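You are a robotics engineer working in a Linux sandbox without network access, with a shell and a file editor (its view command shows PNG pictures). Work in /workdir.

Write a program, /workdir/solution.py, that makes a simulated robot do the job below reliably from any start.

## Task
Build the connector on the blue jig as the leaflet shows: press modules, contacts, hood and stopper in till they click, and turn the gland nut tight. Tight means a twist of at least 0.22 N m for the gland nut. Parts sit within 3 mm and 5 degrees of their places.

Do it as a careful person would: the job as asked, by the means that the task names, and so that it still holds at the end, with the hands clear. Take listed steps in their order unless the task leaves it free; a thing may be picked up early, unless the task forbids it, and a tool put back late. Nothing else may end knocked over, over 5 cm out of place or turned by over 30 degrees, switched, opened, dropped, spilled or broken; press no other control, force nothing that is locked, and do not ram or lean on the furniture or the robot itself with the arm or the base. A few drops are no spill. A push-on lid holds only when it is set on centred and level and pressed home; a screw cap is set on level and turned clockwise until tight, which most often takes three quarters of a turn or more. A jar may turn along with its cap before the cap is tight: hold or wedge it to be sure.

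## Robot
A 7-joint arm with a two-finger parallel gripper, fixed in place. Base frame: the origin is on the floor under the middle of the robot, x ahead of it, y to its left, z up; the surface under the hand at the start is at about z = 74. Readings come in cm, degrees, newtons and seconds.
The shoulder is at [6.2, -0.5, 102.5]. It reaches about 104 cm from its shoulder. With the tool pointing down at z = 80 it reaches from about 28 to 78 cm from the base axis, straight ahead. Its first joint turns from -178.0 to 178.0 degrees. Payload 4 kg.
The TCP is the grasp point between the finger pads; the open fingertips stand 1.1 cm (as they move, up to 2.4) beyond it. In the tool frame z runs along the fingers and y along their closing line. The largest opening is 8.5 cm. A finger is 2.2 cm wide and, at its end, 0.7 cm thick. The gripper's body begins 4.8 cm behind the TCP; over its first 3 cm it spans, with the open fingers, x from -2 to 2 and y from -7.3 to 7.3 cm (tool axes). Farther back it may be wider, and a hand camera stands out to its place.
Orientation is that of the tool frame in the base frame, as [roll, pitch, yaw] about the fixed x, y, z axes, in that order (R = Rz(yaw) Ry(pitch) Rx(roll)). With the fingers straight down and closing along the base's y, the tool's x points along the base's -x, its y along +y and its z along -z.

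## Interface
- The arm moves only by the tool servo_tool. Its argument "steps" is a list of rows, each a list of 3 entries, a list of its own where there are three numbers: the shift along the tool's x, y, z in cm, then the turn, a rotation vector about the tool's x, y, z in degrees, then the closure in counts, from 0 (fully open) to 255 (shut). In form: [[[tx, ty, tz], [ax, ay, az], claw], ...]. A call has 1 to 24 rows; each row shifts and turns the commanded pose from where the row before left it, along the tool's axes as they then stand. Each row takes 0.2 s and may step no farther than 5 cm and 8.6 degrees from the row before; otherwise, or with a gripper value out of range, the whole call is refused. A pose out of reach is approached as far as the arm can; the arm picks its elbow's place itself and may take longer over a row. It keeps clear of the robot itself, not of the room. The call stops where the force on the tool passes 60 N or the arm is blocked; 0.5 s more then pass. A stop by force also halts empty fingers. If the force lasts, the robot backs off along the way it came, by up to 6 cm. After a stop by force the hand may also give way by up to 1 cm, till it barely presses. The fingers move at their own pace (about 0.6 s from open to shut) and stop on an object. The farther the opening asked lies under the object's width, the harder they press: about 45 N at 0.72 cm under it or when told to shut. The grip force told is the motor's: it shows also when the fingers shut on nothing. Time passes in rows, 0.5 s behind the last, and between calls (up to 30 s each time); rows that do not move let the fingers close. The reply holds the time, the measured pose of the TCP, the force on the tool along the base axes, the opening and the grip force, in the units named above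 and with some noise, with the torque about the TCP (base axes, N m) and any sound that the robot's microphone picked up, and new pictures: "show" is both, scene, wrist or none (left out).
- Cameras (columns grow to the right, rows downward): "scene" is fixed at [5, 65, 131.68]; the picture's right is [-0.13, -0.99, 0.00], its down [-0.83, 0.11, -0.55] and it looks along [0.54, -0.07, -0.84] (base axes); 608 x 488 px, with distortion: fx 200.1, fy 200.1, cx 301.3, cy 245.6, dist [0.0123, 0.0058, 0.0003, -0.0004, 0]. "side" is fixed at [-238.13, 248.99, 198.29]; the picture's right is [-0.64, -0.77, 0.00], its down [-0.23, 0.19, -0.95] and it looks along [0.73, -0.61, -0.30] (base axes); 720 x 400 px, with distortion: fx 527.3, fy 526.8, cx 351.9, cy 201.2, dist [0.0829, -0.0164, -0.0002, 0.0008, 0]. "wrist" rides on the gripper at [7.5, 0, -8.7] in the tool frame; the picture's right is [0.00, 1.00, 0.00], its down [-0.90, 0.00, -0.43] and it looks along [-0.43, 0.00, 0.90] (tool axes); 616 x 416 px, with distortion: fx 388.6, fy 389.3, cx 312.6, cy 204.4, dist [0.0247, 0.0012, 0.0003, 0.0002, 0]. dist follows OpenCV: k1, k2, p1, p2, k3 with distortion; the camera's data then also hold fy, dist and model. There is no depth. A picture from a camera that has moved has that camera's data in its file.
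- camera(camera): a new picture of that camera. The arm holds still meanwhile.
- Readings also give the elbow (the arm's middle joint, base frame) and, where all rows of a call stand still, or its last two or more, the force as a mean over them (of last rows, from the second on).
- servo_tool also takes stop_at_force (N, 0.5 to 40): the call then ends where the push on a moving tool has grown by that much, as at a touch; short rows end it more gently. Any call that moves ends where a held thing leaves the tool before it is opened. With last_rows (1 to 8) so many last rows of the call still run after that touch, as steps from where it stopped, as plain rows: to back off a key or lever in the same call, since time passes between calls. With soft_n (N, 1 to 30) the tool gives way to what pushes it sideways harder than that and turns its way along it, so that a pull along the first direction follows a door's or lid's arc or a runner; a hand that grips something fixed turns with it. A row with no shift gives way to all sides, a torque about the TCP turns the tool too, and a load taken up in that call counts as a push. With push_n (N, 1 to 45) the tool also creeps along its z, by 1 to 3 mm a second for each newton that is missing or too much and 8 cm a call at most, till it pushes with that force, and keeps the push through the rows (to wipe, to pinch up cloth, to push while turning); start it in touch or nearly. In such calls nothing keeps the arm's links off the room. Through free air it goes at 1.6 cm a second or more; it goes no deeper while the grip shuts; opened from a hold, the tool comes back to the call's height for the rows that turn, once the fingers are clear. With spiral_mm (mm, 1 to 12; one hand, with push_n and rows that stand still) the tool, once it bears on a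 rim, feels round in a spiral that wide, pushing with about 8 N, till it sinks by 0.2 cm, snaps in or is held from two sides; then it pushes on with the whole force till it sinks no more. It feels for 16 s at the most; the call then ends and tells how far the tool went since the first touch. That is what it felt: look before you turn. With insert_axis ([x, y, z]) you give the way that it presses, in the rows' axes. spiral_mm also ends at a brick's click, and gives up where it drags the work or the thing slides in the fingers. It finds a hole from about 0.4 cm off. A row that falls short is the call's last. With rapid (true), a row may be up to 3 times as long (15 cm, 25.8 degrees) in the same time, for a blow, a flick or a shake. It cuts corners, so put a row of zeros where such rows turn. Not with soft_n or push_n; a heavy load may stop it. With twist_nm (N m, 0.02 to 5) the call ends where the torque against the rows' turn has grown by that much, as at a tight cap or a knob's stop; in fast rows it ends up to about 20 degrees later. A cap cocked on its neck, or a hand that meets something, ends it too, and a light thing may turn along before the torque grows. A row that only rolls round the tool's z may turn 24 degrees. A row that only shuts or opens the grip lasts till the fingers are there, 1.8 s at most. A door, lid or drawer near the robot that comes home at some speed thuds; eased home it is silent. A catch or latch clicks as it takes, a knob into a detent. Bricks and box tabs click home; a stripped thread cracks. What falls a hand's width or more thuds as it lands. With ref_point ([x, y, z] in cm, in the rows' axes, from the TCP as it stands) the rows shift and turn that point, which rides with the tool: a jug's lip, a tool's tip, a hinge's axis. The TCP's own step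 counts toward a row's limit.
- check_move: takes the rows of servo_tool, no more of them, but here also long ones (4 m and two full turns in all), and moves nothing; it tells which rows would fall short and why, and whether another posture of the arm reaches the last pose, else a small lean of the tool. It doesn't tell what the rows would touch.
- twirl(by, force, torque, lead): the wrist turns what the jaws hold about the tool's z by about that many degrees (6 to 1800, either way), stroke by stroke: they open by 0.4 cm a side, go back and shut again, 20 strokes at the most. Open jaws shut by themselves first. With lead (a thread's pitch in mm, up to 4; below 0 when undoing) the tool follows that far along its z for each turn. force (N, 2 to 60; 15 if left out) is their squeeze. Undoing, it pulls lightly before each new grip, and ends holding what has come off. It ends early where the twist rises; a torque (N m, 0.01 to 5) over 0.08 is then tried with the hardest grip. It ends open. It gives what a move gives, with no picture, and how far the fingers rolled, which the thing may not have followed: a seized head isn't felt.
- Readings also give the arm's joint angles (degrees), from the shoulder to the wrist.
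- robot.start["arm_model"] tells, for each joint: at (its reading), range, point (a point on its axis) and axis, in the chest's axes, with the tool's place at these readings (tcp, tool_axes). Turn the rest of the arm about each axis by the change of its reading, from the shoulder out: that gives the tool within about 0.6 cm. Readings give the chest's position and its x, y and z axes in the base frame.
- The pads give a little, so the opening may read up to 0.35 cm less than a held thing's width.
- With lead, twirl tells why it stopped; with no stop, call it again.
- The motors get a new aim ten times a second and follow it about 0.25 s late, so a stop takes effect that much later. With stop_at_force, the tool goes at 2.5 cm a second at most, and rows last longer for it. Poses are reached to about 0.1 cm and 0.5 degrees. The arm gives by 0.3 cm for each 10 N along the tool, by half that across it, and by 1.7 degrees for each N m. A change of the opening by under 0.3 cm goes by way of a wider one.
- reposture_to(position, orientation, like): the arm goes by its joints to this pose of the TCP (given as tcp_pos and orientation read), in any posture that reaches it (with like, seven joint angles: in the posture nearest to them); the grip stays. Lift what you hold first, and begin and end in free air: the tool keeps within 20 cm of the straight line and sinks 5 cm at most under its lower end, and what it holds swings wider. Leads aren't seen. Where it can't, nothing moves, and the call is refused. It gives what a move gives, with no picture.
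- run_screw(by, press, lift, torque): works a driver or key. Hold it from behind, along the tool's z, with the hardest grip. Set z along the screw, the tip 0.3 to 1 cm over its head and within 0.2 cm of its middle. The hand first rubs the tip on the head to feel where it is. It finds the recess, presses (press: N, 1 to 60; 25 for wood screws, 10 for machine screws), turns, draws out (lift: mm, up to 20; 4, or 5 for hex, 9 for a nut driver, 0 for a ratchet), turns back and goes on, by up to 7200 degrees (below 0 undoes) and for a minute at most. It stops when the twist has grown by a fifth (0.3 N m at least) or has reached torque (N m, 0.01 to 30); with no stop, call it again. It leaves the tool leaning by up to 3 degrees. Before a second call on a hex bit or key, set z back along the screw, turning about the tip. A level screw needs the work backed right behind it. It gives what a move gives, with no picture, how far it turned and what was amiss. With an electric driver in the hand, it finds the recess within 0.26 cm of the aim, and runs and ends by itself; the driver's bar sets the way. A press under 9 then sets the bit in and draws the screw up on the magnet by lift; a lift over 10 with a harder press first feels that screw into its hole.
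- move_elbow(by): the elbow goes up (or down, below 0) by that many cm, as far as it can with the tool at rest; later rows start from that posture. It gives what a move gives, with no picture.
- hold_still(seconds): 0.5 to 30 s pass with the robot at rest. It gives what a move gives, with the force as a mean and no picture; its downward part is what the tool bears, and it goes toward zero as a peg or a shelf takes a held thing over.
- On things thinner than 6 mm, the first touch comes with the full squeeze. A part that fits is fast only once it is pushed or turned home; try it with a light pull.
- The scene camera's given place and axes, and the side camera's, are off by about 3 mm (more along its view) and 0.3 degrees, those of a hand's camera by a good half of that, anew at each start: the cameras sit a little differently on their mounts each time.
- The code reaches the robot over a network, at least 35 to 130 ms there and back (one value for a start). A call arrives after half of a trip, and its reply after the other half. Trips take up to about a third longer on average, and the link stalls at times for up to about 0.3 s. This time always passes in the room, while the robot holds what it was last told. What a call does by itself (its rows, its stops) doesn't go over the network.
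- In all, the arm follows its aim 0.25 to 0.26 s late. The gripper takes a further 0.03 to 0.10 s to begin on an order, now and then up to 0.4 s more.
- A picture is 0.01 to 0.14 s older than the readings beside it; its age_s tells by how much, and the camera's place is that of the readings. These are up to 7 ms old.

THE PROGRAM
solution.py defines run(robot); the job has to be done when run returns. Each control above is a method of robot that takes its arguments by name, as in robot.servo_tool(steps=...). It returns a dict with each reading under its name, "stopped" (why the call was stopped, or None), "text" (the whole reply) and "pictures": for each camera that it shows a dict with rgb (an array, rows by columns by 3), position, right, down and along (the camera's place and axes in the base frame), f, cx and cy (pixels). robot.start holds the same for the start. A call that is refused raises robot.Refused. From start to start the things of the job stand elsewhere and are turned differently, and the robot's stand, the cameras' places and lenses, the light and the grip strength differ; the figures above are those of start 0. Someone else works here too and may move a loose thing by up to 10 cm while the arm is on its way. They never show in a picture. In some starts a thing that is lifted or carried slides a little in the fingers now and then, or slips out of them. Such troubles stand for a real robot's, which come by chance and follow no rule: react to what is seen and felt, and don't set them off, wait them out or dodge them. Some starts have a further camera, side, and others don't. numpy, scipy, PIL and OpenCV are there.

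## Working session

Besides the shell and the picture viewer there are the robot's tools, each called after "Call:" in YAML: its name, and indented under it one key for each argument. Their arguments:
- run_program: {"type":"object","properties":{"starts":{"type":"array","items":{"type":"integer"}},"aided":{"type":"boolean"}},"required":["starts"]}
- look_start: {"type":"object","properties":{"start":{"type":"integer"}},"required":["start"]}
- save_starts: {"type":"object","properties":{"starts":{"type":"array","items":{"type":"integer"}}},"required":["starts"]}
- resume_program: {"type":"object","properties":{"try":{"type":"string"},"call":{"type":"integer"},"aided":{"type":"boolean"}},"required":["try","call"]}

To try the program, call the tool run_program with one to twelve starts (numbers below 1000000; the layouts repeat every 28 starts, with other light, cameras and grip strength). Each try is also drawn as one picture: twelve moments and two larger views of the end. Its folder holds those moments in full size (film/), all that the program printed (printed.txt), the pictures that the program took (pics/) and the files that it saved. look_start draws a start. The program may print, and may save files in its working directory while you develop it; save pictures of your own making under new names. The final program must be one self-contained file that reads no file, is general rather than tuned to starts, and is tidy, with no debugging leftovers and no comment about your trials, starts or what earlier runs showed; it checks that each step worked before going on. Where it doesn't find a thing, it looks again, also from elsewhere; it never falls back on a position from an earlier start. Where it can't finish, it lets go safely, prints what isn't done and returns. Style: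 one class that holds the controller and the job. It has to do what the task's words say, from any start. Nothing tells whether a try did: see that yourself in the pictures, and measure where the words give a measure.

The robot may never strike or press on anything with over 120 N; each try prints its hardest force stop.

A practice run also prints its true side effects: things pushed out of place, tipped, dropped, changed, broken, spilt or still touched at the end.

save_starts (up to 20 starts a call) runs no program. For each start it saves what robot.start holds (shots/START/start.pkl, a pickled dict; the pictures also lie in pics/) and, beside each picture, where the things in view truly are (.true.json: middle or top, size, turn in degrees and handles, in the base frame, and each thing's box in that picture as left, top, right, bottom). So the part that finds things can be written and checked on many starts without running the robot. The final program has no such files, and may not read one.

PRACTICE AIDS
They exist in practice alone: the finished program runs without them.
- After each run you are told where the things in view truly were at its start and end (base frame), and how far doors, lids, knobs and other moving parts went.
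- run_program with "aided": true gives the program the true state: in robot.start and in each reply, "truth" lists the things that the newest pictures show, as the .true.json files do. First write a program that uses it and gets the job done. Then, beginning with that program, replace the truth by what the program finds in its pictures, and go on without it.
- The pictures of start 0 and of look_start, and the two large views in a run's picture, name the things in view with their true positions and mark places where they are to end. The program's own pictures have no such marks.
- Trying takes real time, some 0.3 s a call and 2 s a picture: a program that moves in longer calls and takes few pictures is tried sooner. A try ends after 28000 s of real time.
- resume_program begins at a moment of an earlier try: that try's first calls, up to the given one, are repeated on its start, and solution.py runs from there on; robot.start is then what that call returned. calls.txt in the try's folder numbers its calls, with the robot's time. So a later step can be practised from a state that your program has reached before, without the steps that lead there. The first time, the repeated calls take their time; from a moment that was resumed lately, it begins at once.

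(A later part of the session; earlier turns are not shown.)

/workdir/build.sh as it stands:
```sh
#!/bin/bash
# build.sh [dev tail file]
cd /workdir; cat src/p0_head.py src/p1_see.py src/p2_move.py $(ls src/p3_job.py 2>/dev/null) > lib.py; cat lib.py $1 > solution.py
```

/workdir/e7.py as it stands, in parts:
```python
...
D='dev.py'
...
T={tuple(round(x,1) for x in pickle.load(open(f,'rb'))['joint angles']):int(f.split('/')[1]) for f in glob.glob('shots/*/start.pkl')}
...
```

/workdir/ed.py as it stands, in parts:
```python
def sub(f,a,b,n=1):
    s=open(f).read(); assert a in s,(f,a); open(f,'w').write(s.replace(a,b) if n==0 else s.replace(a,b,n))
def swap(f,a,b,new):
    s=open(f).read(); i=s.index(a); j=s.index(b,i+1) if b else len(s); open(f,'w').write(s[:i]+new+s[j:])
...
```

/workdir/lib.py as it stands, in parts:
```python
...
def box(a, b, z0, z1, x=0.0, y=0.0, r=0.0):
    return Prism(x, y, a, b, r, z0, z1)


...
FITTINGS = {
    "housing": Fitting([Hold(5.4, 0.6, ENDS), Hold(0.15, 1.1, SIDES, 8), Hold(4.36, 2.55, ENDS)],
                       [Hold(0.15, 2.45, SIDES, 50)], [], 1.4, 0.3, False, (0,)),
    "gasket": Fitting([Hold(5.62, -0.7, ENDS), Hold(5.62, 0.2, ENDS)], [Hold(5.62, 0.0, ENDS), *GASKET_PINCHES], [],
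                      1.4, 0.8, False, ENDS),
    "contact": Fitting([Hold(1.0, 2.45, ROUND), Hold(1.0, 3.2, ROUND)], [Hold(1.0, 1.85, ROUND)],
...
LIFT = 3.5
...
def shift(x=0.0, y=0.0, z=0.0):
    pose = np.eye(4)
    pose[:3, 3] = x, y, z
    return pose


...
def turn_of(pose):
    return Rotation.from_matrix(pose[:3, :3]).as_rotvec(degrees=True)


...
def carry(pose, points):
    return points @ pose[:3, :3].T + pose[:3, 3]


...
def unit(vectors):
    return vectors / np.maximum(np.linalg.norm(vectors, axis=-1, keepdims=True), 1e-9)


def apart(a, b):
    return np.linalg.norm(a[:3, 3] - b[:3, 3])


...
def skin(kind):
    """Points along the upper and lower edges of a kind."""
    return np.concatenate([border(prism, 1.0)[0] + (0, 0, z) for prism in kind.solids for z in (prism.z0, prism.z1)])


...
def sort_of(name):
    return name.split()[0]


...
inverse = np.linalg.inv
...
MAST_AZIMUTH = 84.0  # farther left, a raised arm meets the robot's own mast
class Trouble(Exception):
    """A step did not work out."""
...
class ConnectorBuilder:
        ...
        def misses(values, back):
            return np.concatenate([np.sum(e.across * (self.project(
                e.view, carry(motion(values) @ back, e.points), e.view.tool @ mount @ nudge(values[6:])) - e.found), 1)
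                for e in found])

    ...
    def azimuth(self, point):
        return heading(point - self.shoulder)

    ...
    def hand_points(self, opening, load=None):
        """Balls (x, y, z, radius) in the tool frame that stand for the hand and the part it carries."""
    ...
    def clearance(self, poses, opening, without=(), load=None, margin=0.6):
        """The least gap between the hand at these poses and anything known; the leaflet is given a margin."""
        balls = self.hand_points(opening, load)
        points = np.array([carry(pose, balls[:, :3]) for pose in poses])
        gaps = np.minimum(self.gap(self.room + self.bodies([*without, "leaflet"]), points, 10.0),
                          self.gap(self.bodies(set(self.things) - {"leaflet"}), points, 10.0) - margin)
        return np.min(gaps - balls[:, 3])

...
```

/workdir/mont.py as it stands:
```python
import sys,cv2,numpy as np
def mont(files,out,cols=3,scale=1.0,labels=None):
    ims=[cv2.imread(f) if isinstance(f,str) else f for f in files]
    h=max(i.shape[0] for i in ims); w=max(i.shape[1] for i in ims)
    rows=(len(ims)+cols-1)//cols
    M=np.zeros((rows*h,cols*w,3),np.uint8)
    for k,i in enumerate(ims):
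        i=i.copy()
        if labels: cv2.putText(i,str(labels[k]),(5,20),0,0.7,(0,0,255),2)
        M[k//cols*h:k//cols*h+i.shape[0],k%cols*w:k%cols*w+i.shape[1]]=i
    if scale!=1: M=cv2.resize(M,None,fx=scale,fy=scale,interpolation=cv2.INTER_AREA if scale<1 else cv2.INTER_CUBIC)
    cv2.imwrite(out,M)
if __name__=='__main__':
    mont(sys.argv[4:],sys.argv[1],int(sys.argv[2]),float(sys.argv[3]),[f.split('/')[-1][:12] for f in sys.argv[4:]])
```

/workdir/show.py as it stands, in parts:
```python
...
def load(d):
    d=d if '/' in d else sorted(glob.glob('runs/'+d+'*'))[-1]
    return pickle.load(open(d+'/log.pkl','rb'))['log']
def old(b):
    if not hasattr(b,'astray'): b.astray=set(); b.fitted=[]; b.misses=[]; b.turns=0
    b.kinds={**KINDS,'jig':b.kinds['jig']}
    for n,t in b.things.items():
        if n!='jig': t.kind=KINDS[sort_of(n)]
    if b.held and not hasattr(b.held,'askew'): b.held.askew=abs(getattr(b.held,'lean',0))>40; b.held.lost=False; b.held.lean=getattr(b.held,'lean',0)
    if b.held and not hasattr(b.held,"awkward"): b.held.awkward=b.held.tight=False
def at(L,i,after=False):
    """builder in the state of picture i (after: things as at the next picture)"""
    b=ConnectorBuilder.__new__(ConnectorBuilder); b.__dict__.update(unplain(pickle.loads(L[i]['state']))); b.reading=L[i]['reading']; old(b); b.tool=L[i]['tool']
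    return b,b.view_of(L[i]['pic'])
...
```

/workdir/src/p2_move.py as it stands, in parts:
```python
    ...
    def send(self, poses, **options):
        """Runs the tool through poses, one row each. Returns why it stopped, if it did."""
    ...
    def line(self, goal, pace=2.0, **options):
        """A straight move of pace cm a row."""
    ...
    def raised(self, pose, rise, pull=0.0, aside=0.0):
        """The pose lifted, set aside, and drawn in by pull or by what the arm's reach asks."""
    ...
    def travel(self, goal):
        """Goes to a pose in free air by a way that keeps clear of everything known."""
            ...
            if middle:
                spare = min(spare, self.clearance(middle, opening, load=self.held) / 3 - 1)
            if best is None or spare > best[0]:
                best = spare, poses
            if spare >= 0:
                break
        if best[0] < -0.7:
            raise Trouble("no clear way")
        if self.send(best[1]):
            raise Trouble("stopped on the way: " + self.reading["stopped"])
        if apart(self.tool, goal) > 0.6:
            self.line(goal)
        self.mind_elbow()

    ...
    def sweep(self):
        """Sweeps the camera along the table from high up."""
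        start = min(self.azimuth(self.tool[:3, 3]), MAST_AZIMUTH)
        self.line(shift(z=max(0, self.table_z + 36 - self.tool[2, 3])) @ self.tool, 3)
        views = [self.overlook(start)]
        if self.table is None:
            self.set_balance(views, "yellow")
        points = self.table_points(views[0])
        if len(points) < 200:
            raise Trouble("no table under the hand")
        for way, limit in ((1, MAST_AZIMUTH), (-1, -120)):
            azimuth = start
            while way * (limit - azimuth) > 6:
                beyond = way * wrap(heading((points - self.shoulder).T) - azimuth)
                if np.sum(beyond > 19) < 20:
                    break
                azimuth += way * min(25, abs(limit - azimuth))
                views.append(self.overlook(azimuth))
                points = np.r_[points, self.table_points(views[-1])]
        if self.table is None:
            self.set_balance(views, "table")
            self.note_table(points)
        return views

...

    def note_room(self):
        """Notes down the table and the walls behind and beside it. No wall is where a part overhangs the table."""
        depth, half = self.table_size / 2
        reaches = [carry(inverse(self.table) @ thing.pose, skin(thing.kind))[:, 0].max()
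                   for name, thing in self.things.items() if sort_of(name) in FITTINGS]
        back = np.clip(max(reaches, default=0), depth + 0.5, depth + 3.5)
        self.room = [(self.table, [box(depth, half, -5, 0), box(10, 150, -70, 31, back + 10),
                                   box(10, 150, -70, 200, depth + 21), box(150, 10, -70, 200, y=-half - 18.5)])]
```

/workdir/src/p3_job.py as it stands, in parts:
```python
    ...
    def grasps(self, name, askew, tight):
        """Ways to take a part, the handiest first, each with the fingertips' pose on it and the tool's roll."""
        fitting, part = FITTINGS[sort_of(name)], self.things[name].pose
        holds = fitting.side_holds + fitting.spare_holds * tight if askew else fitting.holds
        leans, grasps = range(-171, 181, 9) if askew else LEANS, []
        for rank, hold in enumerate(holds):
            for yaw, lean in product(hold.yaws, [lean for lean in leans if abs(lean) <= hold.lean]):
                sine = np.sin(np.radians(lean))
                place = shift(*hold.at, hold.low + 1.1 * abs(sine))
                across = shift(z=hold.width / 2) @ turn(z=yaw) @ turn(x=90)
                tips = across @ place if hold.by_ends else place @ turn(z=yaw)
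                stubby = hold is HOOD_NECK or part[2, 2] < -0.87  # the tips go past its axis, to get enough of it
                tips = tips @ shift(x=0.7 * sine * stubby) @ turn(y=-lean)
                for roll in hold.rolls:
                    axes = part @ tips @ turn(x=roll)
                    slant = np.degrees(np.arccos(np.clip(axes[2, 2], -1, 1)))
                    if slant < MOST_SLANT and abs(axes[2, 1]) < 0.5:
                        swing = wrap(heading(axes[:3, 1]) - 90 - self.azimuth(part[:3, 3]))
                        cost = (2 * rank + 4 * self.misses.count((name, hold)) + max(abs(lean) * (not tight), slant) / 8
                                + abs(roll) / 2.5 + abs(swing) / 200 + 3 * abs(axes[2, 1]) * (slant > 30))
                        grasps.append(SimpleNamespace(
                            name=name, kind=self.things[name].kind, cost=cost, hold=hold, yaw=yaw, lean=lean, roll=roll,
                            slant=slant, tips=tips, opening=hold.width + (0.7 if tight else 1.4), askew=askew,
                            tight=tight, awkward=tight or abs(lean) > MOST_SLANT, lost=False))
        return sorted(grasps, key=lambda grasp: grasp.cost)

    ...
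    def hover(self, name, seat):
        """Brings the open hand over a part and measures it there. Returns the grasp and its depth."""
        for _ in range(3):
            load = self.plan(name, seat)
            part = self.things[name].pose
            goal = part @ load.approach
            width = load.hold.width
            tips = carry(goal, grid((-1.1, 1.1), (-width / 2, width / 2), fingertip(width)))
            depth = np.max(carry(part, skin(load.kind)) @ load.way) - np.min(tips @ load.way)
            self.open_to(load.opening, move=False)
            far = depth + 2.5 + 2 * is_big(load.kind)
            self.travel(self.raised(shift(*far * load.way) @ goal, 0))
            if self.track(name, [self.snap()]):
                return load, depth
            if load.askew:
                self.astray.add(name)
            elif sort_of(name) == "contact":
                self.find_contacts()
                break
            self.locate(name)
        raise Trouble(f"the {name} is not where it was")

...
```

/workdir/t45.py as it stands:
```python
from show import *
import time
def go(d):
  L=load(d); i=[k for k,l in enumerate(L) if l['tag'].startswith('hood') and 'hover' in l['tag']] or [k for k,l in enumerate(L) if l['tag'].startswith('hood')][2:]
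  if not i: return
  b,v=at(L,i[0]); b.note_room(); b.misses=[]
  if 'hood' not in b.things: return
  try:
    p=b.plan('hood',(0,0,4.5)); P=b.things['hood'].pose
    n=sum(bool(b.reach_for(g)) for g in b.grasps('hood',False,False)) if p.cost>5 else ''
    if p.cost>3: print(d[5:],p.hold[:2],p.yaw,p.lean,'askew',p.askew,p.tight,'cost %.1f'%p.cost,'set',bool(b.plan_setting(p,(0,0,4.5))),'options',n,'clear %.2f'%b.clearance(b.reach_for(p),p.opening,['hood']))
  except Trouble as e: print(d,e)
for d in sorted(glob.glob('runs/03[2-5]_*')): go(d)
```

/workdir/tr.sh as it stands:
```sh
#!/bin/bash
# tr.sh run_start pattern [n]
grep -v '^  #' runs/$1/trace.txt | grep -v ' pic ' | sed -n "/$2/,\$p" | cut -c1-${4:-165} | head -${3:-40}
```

View /workdir/tmp/a.png

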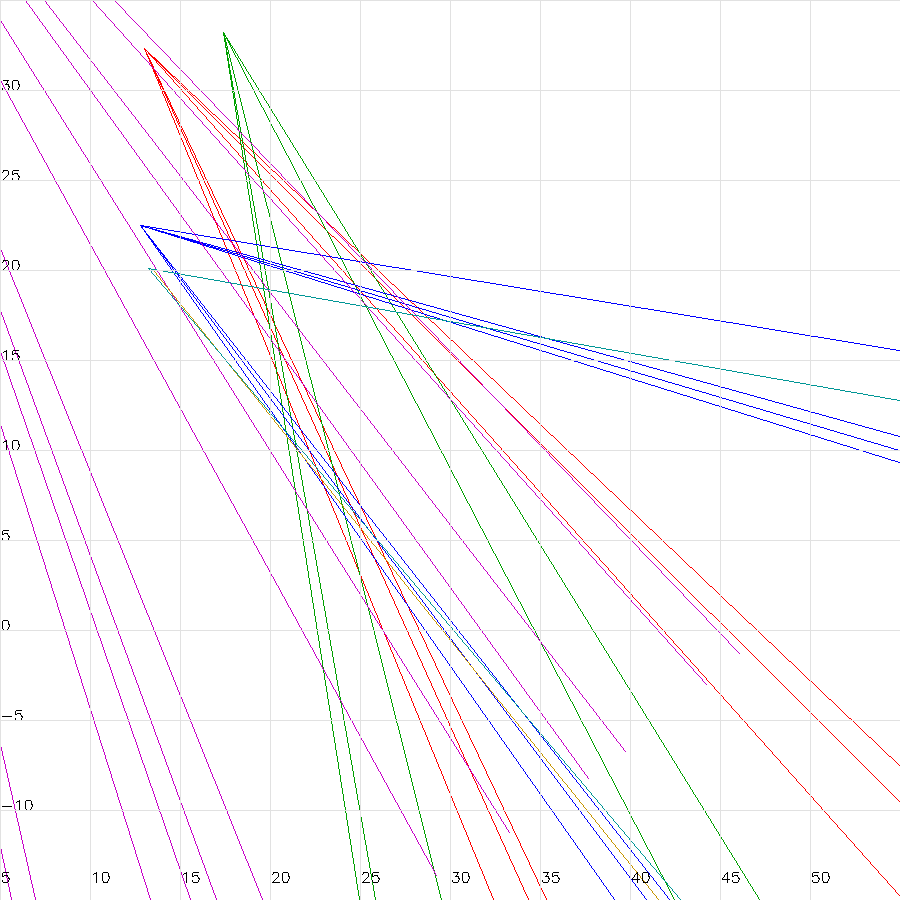

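```bash
cd /workdir && export OMP_NUM_THREADS=1 OPENBLAS_NUM_THREADS=1; cat > t48.py <<'E'
from show import *
L=load('runs/036_start5'); b,v=at(L,16); T=inverse(b.table)
for k in (27,30,33):
    b,v=at(L,k); r=b.reading; F=np.array(r['force']); M=np.array(r['wrist_torque'])*100
    p=np.cross(F,M)/(F@F); R=b.tool[:3,:3]
    print(k,'F table',(T[:3,:3]@F).round(1),'M',M,'r tool',(R.T@p).round(1),'dir tool',(R.T@unit(F)).round(2),'point table',carry(T,b.tool[:3,3]+p).round(1),'tcp table',carry(T,b.tool[:3,3]).round(1))
    balls=b.hand_points(r['grip_width']); q=carry(T@b.tool,balls[:,:3]); kk=np.argsort(-(q[:,0]+balls[:,3]))[:4]
    for i in kk: print('  ',balls[i].round(1),q[i].round(1),(q[i,0]+balls[i,3]).round(1))
E
python t48.py
```

```text
27 F table [-33.5  16.8  -6.7] M [  95. -328.   98.] r tool [-2.7  1.2 -8.9] dir tool [ 0.94 -0.18 -0.3 ] point table [ 20.8 -36.1  27.4] tcp table [ 21.  -39.1  18.6]
   [-0.8  4.5 -2.9  0.6] [ 23.4 -34.9  20.9] 24.1
   [-0.8  2.4  2.   0.2] [ 23.8 -38.4  17. ] 24.0
   [-0.5  2.8  1.1  0.4] [ 23.4 -37.6  17.5] 23.9
   [-0.8  2.2  2.   0.2] [ 23.6 -38.6  17. ] 23.9
30 F table [-12.9  -0.4   0.8] M [ 82. -66.  47.] r tool [-2.2  2.2 -8.4] dir tool [ 0.65 -0.68 -0.35] point table [ 21.9 -33.9  24. ] tcp table [ 21.5 -37.6  15.9]
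   [-0.8  4.5 -2.9  0.6] [ 24.1 -33.5  18.3] 24.7
   [-0.8  2.4  2.   0.2] [ 24.3 -37.   14.3] 24.5
   [-0.5  2.8  1.1  0.4] [ 24.  -36.2  14.8] 24.4
   [-0.8  2.2  2.   0.2] [ 24.1 -37.1  14.3] 24.3
33 F table [-27.5   5.2  -6.9] M [ 159. -245.   76.] r tool [ -1.9   0.2 -10.3] dir tool [ 0.89 -0.41 -0.17] point table [ 19.7 -34.9  25.9] tcp table [ 21.6 -38.   16.1]
   [-0.8  2.4  2.   0.2] [ 24.3 -37.2  14.5] 24.6
   [-0.8  4.5 -2.9  0.6] [ 23.9 -33.8  18.5] 24.6
   [-0.5  2.8  1.1  0.4] [ 24.  -36.4  15.1] 24.5
   [-0.8  2.2  2.   0.2] [ 24.2 -37.4  14.6] 24.4
```

```bash
cd /workdir && cat runs/03[45]_*/trace.txt | grep -o 'stopped.*' | sed 's/row [0-9]*/row N/; s/[0-9.]* N/X N/g' | cut -c1-150 | sort | uniq -c | sort -rn | head; cat runs/03[45]_*/trace.txt | grep TROUBLE | sort | uniq -c | sort -rn; ./tr.sh 036_start10 'CK stopper' 60
```

```text
    232 stopped in rowX N: TOUCH  
    165 stopped in rowX N: TOUCH snap 
     69 stopped in rowX N: the torque grew by the amount asked  
      4 stopped on the way: stopped in rowX N: the held thing left the tool; the commanded pose is now the measured one
      4 stopped in rowX N: the held thing left the tool thud 
      1 stopped in rowX N: the arm was blocked (arm near the robot's body)  
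      1 stopped in rowX N: it sank and bears again, or is held from two sides snap [0.02, -0.04, -2.02]
      1 stopped in rowX N: it sank and bears again, or is held from two sides snap [0.0, -0.01, -0.08]
      1 stopped in rowX N: it sank and bears again, or is held from two sides snap [-0.12, -0.16, -2.03]
      1 stopped in rowX N: it sank and bears again, or is held from two sides snap [-0.1, 0.04, -2.05]
     24  TROUBLE None
      6  TROUBLE no way to hold the hood
      4  TROUBLE the fingers did not shut on the stopper
      1  TROUBLE the stopper has swung in the fingers
      1  TROUBLE the fingers touched something beside the hood
      1  TROUBLE the contact 1 does not go in
      1  TROUBLE stopped on the way: stopped in row 20: the held thing left the tool; the commanded pose is now the measured one
      1  TROUBLE stopped on the way: stopped in row 18: the held thing left the tool; the commanded pose is now the measured one
      1  TROUBLE stopped on the way: stopped in row 16: the held thing left the tool; the commanded pose is now the measured one
      1  TROUBLE stopped on the way: stopped in row 12: the held thing left the tool; the commanded pose is now the measured one
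== CK stopper call 92 t=207.9 cpu=44
 plan stopper (1.8, 1.1) yaw 15 lean 0 roll 0 tight 0 slant 0 cost 0.04 cpu 0
 track stopper True m0.96 s0.68 [-0.13  0.07  0.    0.    0.    0.  ] [42.95 10.53 75.3 ] err [-0.05  0.03  0.  ] yaw 0.0 tilt 0.0/0
 INJECT ('invert', 0, 40, 0)
 TROUBLE injected drop
== CK stopper call 104 t=232.4 cpu=46
 find stopper True 0.52 [41.39 13.37 75.31] err [-0.01 -0.03  0.01] yaw 0.0 tilt 180.0/180
 find stopper True 0.54 [41.37 13.37 75.29] err [-0.03 -0.03 -0.01] yaw 0.0 tilt 180.0/180
 plan stopper (1.8, 0.85) yaw 330 lean -126 roll 0 tight 0 slant 54 cost 30.02 cpu 13
 track stopper True m0.87 s0.95 [ 0.04 -0.05  0.    0.    0.   -0.  ] [41.41 13.32 75.29] err [ 0.01 -0.08 -0.01] yaw -0.0 tilt 180.0/180
 INJECT invert
 put down stopper [43.99 14.87 75.33] err [-0.11 -0.03  0.03] yaw -0.0 tilt 0.1/180
 find stopper True 0.53 [44.09 14.93 75.29] err [-0.01  0.03 -0.01] yaw 0.0 tilt 180.0/180
 find stopper True 0.55 [44.05 14.94 75.31] err [-0.05  0.04  0.01] yaw -0.0 tilt 180.0/180
 plan stopper (1.8, 0.85) yaw 45 lean -126 roll 0 tight 0 slant 54 cost 29.93 cpu 13
 track stopper True m0.95 s0.95 [ 0.02 -0.07  0.    0.    0.   -0.  ] [44.06 14.87 75.31] err [-0.04 -0.03  0.01] yaw -0.0 tilt 180.0/180
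 hold m0.00 s1.00 [0. 0. 0. 0. 0. 0.] moved [0.01 0.04 0.01] 0.3 [44.25 14.36 78.6 ] err [-0.05 -0.04  0.1 ] yaw -0.0 tilt 90.1/90
 put down stopper [44.27 14.48 75.19] err [ 0.17 -0.02  0.29] yaw 0.0 tilt 90.6/90
 find stopper True 0.63 [44.05 14.49 74.87] err [-0.05 -0.01 -0.03] yaw 0.0 tilt 90.0/90
 find stopper True 0.65 [44.   14.49 74.87] err [-0.1  -0.01 -0.03] yaw -0.0 tilt 90.0/90
 plan stopper (1.8, 0.85) yaw 180 lean -45 roll 0 tight 0 slant 45 cost 7.88 cpu 1
 track stopper True m0.83 s0.81 [ 0.03  0.03  0.    0.    0.   -0.34] [44.03 14.53 74.87] err [-0.07  0.03 -0.03] yaw -0.0 tilt 90.0/90
 hold m0.30 s0.95 [ 0.01 -0.01  0.03  0.74  0.18 -0.94] moved [-0.04 -0.02  0.07] -1.4 [37.12 -3.86 91.94] err [-0.18 -0.06  0.04] yaw -0.0 tilt 1.4/2
 track jig False m0.15 s0.16 [ 0.37  0.17  0.    0.    0.   -3.75] [37.24 -3.85 75.38] err [ 0.04 -0.05 -0.02] yaw -0.0 tilt 0.0/0
 track jig False m0.16 s0.16 [-0.6  -0.14  0.    0.    0.   -0.13] [37.24 -3.85 75.38] err [ 0.04 -0.05 -0.02] yaw -0.0 tilt 0.0/0
 track jig False m0.63 s0.15 [-0.15  0.1   0.    0.    0.   -0.79] [37.24 -3.85 75.38] err [ 0.04 -0.05 -0.02] yaw -0.0 tilt 0.0/0
 find jig True 0.79 [37.19 -3.82 75.38] err [-0.01 -0.02 -0.02] yaw -0.2 tilt 0.0/0
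 hold m0.33 s0.95 [-0.   -0.01  0.03  0.88 -0.19 -1.11] moved [-0.03 -0.01  0.06] -1.3 [37.19 -3.86 91.92] err [-0.11 -0.06  0.02] yaw 0.0 tilt 1.2/2
 inserted left 0.90 clicked False
 pressed left -0.43 clicked False
 pressed left -0.42 clicked False
 TROUBLE the stopper is not home
== CK stopper call 215 t=566.5 cpu=159
 track jig True m0.82 s0.46 [-0.07  0.02  0.    0.    0.   -0.14] [37.12 -3.8  75.38] err [-0.08 -0.   -0.02] yaw -0.3 tilt 0.0/0
 track jig True m0.81 s0.45 [-0.    0.    0.    0.    0.   -0.01] [37.12 -3.8  75.38] err [-0.08 -0.   -0.02] yaw -0.3 tilt 0.0/0
 lies_on True m1.00 s0.51 [ 0.01  0.01 -0.15 -0.04  0.06  0.  ] [37.11 -3.8  87.68] err [-0.09  0.    0.28] yaw -0.0 tilt 0.1/0
 pressed left -0.43 clicked False
 pressed left -0.43 clicked False
 TROUBLE the stopper is not home
== CK stopper call 229 t=590.3 cpu=160
 find stopper True 0.95 [37.23 -3.83 87.46] err [ 0.03 -0.03  0.06] yaw 0.0 tilt 0.0/0
 find stopper True 0.94 [37.21 -3.81 87.31] err [ 0.01 -0.01 -0.09] yaw 0.0 tilt 0.1/0
 plan stopper (1.8, 1.1) yaw 180 lean 0 roll 0 tight 0 slant 0 cost 0.58 cpu 0
 track stopper True m0.95 s0.51 [-0.03  0.    0.    0.    0.    0.  ] [37.17 -3.8  87.31] err [-0.03 -0.   -0.09] yaw 0.0 tilt 0.1/0
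 hold m0.67 s0.65 [ 0.06 -0.02  0.08  0.    2.21  0.  ] moved [ 0.01 -0.02 -0.16] -0.0 [37.05 -3.85 91.99] err [-0.05  0.05  0.09] yaw 0.0 tilt 0.2/1
 track jig True m0.78 s0.54 [ 0.05 -0.03  0.    0.    0.    0.15] [37.17 -3.83 75.38] err [-0.03 -0.03 -0.02] yaw -0.2 tilt 0.0/0
 inserted left -0.47 clicked False
 pressed left -0.39 clicked False
 TROUBLE None
== CK end call 263 t=666.0 cpu=178
```

```bash
cd /workdir && ./tr.sh 036_start15 'CK stopper' 24
```

```text
== CK stopper call 95 t=226.4 cpu=46
 plan stopper (1.8, 1.1) yaw 90 lean 16 roll 0 tight 0 slant 16 cost 2.23 cpu 1
 track stopper True m1.00 s0.51 [-0.05  0.13  0.    0.    0.    0.  ] [ 4.48 77.28 75.3 ] err [-0.02 -0.02  0.  ] yaw 0.0 tilt 0.0/0
 INJECT ('invert', 0, 40, 0)
 TROUBLE injected drop
== CK stopper call 107 t=253.5 cpu=49
 find stopper True 0.58 [20.69 48.78 74.79]
 find stopper True 0.66 [20.71 48.78 74.81] err [ 0.01 -0.02  0.01] yaw -0.0 tilt 72.5/73
 TROUBLE no way to hold the stopper
== CK stopper call 122 t=305.3 cpu=69
 TROUBLE no way to hold the stopper
== CK stopper call 123 t=308.2 cpu=71
 TROUBLE no way to hold the stopper
== CK stopper call 124 t=311.0 cpu=73
 TROUBLE no way to hold the stopper
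== CK stopper call 125 t=313.7 cpu=75
 TROUBLE no way to hold the stopper
== CK stopper call 126 t=315.9 cpu=76
 TROUBLE no way to hold the stopper
== CK stopper call 127 t=318.8 cpu=78
 TROUBLE no way to hold the stopper
 TROUBLE None
== CK end call 130 t=324.6 cpu=81
```

```bash
cd /workdir && grep -B4 -A4 "near the robot" runs/03[45]_*/trace.txt | cut -c1-230; grep -B14 "touched something beside" runs/03[45]_*/trace.txt | cut -c1-230; cat ed.py; grep -n "misses" src/*.py
```

```text
runs/035_start81/trace.txt:  #1 servo 4  p[-6.94, 45.42, 101.49] f[-0.3, 0.3, 0.2] tq0.02 w8.53 j3 -18.6 j7 67.2 stopped in row 2: the arm was blocked (arm near the robot's body)  
runs/035_start81/trace.txt-  #2 repos 0  p[10.97, 46.71, 119.02] f[-0.2, -0.5, -0.3] tq0.04 w8.53 j3 -4.6 j7 1.0   
runs/035_start81/trace.txt- pic 0  overlook<sweep
runs/035_start81/trace.txt-  #4 repos 0  p[30.28, 40.27, 118.99] f[0.1, -0.4, 0.7] tq0.02 w8.53 j3 -1.2 j7 1.4   
runs/035_start81/trace.txt- pic 1  overlook<sweep
runs/035_start66/trace.txt- pressed left 0.02 clicked True
runs/035_start66/trace.txt-== CK hood call 299 t=594.1 cpu=78
runs/035_start66/trace.txt-  #300 servo 23  p[58.49, -29.95, 95.22] f[0.3, -0.5, 0.1] tq0.04 w8.51 j3 70.7 j7 -41.2   
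runs/035_start66/trace.txt-  #301 move_ 0 {'by': 8.406287232532776} p[58.51, -29.91, 95.24] f[-0.4, -0.8, -0.1] tq-0.01 w8.51 j3 30.0 j7 -86.8   
runs/035_start66/trace.txt- pic 48 hood look_at<looks
runs/035_start66/trace.txt-  #303 servo 20  p[61.48, -38.29, 97.58] f[0.0, 1.1, 0.0] tq-0.02 w8.51 j3 -14.9 j7 32.1   
runs/035_start66/trace.txt- pic 49 hood look_at<looks
runs/035_start66/trace.txt- find hood True 0.93 [ 62.61 -36.72  78.58] err [ 0.01 -0.02 -0.12] yaw -0.5 tilt 6.5/6
runs/035_start66/trace.txt- plan hood (5.3, 3.0) yaw 0 lean 0 roll 0 tight 0 slant 6 cost 1.33 cpu 0
runs/035_start66/trace.txt-  #305 servo 11  p[60.97, -35.61, 89.4] f[-0.4, -0.4, -0.1] tq0.0 w6.72 j3 2.4 j7 -29.8   
runs/035_start66/trace.txt- pic 50 hood hover<pick
runs/035_start66/trace.txt- track hood True m0.89 s0.91 [-0.05  0.1   0.08  0.49  0.04  0.18] [ 62.57 -36.65  78.65] err [-0.03  0.05 -0.05] yaw -0.3 tilt 6.6/6
runs/035_start66/trace.txt-  #307 servo 9 {'stop_at_force': 8} p[62.75, -36.61, 85.77] f[0.3, 0.1, -0.1] tq-0.04 w6.72 j3 2.5 j7 -29.7   
runs/035_start66/trace.txt-  #308 servo 18 {'stop_at_force': 6} p[62.81, -36.61, 84.13] f[-0.8, 0.7, 0.4] tq-0.01 w6.72 j3 2.3 j7 -29.5 stopped in row 8: TOUCH  
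runs/035_start66/trace.txt: TROUBLE the fingers touched something beside the hood
def sub(f,a,b,n=1):
    s=open(f).read(); assert a in s,(f,a); open(f,'w').write(s.replace(a,b) if n==0 else s.replace(a,b,n))
def swap(f,a,b,new):
    s=open(f).read(); i=s.index(a); j=s.index(b,i+1) if b else len(s); open(f,'w').write(s[:i]+new+s[j:])
H,S,M,J=['src/'+x for x in ('p0_head.py','p1_see.py','p2_move.py','p3_job.py')]
src/p0_head.py:341:        self.misses = []  # holds that did not work
src/p1_see.py:176:        def misses(values, back):
src/p1_see.py:191:                miss = misses(state, back)
src/p1_see.py:192:                slopes = np.stack([misses(state + 0.01 * np.eye(12)[i], back) - miss for i in free], 1) * 100
src/p3_job.py:165:                        cost = (2 * rank + 4 * self.misses.count((name, hold)) + max(abs(lean) * (not tight), slant) / 8
src/p3_job.py:295:        self.misses.append((name, load.hold))
src/p3_job.py:304:        self.misses.pop()
```

```bash
cd /workdir && grep -l "near the robot" runs/*/trace.txt | head -30; export OMP_NUM_THREADS=1; cat > t49.py <<'E'
from show import *
for d in sorted(glob.glob('runs/03[2-5]_*')):
    try: D=pickle.load(open(d+'/log.pkl','rb'))
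    except Exception: continue
    s=D['start']; L=D['log']; b,v=at(L,min(12,len(L)-1)); p=np.array(s['tcp_pos']); l=open(d+'/trace.txt').readline()
    tool=shift(*p); tool[:3,:3]=Rotation.from_euler('xyz',s['orientation'],degrees=True).as_matrix()
    a=b.azimuth(p)
    if a>70 or 'stopped' in l: print(d[5:],int(d.split('start')[1])%28,'az %.0f r %.0f z %.1f'%(a,np.linalg.norm((p-b.shoulder)[:2]),p[2]-74),np.round(s['joint angles']),np.round(s['elbow']),'stopped' in l,'clear %.1f'%b.clearance([tool],8.5))
E
python t49.py
```

```text
runs/035_start81/trace.txt
032_start33 5 az 91 r 49 z 25.4 [90. 26. -0. 82.  0. 72. 89.] [  6.  18. 140.] False clear 3.9
032_start41 13 az 81 r 46 z 28.1 [80. 22. -2. 84.  1. 74. 98.] [  9.  15. 142.] False clear 3.9
032_start46 18 az 96 r 46 z 26.5 [96. 23. -1. 85.  0. 72. 84.] [  5.  16. 141.] False clear 3.9
032_start54 26 az 94 r 49 z 26.5 [94. 26. -0. 80.  0. 74. 86.] [  5.  19. 140.] False clear 3.9
033_start11 11 az 83 r 48 z 24.7 [82. 26. -2. 85.  1. 70. 97.] [  9.  18. 140.] False clear 3.9
033_start5 5 az 94 r 46 z 26.4 [93. 23. -1. 86.  0. 72. 85.] [  6.  16. 141.] False clear 3.9
034_start56 0 az 85 r 45 z 32.7 [89. 19.  6. 79. -2. 82. 97.] [  7.  14. 142.] False clear 3.9
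034_start59 3 az 86 r 45 z 31.3 [84. 20. -3. 81.  1. 79. 93.] [  8.  14. 142.] False clear 3.9
034_start64 8 az 75 r 44 z 34.4 [ 75.  18.   0.  78.  -0.  84. 106.] [ 10.  12. 142.] False clear 3.9
034_start68 12 az 101 r 47 z 24.5 [95. 25. -9. 86.  4. 69. 75.] [  5.  18. 141.] False clear 3.9
034_start79 23 az 86 r 45 z 31.4 [83. 20. -4. 81.  1. 79. 93.] [  8.  14. 142.] False clear 3.9
035_start61 5 az 100 r 44 z 34.8 [ 92.  18. -12.  77.   4.  85.  76.] [  6.  13. 142.] False clear 3.9
035_start74 18 az 80 r 45 z 24.8 [76. 22. -5. 90.  2. 68. 98.] [ 11.  15. 142.] False clear 3.9
035_start81 25 az 106 r 47 z 27.0 [ 94.  25. -18.  82.   8.  74.  67.] [  5.  18. 141.] True clear 3.9
035_start83 27 az 76 r 44 z 32.2 [ 76.  18.  -1.  81.   0.  80. 103.] [ 10.  13. 142.] False clear 3.9
```

```bash
cd /workdir && cp -r src src_036 && cat > e1.py <<'E'
exec(open('ed.py').read())
swap(M,'    def note_room(self):',None,'''    def note_room(self):
        """Notes down the table and the walls behind and beside it. The back wall is taken to stand at the table's
        edge, but for a recess where a part overhangs that edge."""
        depth, half = self.table_size / 2
        points = np.concatenate([[(depth + 0.5, 0, 0)]] + [
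            carry(inverse(self.table) @ thing.pose, skin(thing.kind))
            for name, thing in self.things.items() if sort_of(name) in FITTINGS])
        back, _, sill = points[points[:, 0] >= depth + 0.5].max(0) + (0, 0, LIFT + 3)
        self.room = [(self.table, [box(depth, half, -5, 0), box(10, 150, -70, 31, min(back, depth + 2.5) + 10),
                                   box(10, 150, sill, 31, depth + 10.5), box(10, 150, -70, 200, depth + 21),
                                   box(150, 10, -70, 200, y=-half - 18.5)])]

''')
sub(M,'''        self.line(shift(z=max(0, self.table_z + 36 - self.tool[2, 3])) @ self.tool, 3)
''','''        level = self.table_z + (36 if start < MAST_AZIMUTH else 24)
        self.line(shift(z=max(0, level - self.tool[2, 3])) @ self.tool, 3)
''')
sub(M,'''        if self.send(best[1]):
            raise Trouble("stopped on the way: " + self.reading["stopped"])
        if apart(self.tool, goal) > 0.6:
            self.line(goal)
''','''        if self.send(best[1]) or apart(self.tool, goal) > 0.6 and self.line(goal, 0.5, stop_at_force=10):
            raise Trouble("stopped on the way: " + self.reading["stopped"])
''')
sub(J,'''                        cost = (2 * rank + 4 * self.misses.count((name, hold)) + max(abs(lean) * (not tight), slant) / 8
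                                + abs(roll) / 2.5 + abs(swing) / 200 + 3 * abs(axes[2, 1]) * (slant > 30))
''','''                        missed = sum(3 + 4 * (np.linalg.norm(turn_of(inverse(miss.axes) @ axes)) < 25)
                                     for miss in self.misses if miss.name == name and miss.hold == hold)
                        cost = (2 * rank + missed + max(abs(lean) * (not tight), slant) / 8 + abs(roll) / 2.5
                                + abs(swing) / 200 + 3 * abs(axes[2, 1]) * (slant > 30))
''')
sub(J,'''                            slant=slant, tips=tips, opening=hold.width + (0.7 if tight else 1.4), askew=askew,
                            tight=tight, awkward''','''                            slant=slant, tips=tips, axes=axes, opening=hold.width + (0.7 if tight else 1.4),
                            askew=askew, tight=tight, awkward''')
sub(J,'''            self.travel(self.raised(shift(*far * load.way) @ goal, 0))
''','''            self.misses.append(load)
            self.travel(self.raised(shift(*far * load.way) @ goal, 0))
            self.misses.pop()
''')
sub(J,'self.misses.append((name, load.hold))','self.misses.append(load)')
sub(H,'# holds that did not work','# grasps that did not work')
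E
python e1.py; tail -3 src/p2_move.py | cat -A | tail -3 | cut -c1-100; head -2 src/p3_job.py; sed -i 's/b.misses=\[\]; b.turns=0/b.turns=0/; s/^    b.kinds={\*\*KINDS/    b.misses=[]; b.kinds={**KINDS/' show.py; ./build.sh "dev.py dev_a.py"; export OMP_NUM_THREADS=1 OPENBLAS_NUM_THREADS=1; sed -i 's/03\[2-5\]/03[2-6]/' t45.py; time python t45.py
```

```text
                                   box(10, 150, sill, 31, depth + 10.5), box(10, 150, -70, 200, dept
                                   box(150, 10, -70, 200, y=-half - 18.5)])]$
$
    def look_at(self, point, far=24, swing=0, slant=0, bearing=0):
        """A picture of a point from about that far. The hand is swung round the upright and slanted toward the
032_start33 (2.5, 6.5) 285 -45 askew False False cost 22.5 set False options 2 clear 1.17
032_start34 (2.5, 6.5) 90 45 askew False False cost 10.1 set True options 5 clear 3.90
032_start39 (2.5, 6.5) 75 24 askew False False cost 7.2 set True options 75 clear 1.07
033_start11 (2.5, 6.5) 60 24 askew False False cost 7.4 set True options 72 clear 0.96
033_start5 (2.5, 6.5) 270 -45 askew False False cost 22.5 set False options 2 clear 1.03
033_start6 (2.5, 6.5) 90 45 askew False False cost 10.1 set True options 5 clear 3.90
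034_start59 (5.3, 3.0) 0 24 askew False False cost 3.5 set True options  clear 3.90
034_start72 (2.5, 6.5) 255 -24 askew False False cost 7.9 set True options 42 clear 1.68
034_start73 (2.5, 6.5) 255 -31 askew False False cost 9.3 set True options 12 clear 0.76
035_start61 (2.5, 6.5) 285 -45 askew False False cost 22.5 set False options 2 clear 1.15
035_start62 (2.5, 6.5) 90 45 askew False False cost 10.1 set True options 5 clear 3.90
035_start71 (2.5, 6.5) 315 -31 askew False False cost 8.6 set True options 21 clear 1.14
035_start83 (2.5, 6.5) 60 24 askew False False cost 7.1 set True options 38 clear 3.90
036_start15 (2.5, 6.5) 315 -31 askew False False cost 8.9 set True options 18 clear 0.87
036_start17 (2.5, 6.5) 255 -31 askew False False cost 8.8 set True options 14 clear 1.08
036_start5 (2.5, 6.5) 270 -45 askew False False cost 22.6 set False options 2 clear 0.96
036_start6 (2.5, 6.5) 90 45 askew False False cost 10.2 set True options 5 clear 3.90
real	1m3.773s
user	1m0.238s
sys	0m3.281s
```

```bash
cd /workdir && cat > dev_p.py <<'E'
CAP=1000
import collections
PLAN=collections.defaultdict(lambda:([0,14],{}))
E
./build.sh "dev.py dev_id.py dev_p.py dev_d.py"; python -c "import ast;ast.parse(open('solution.py').read())"
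```

```text
(no output)
```

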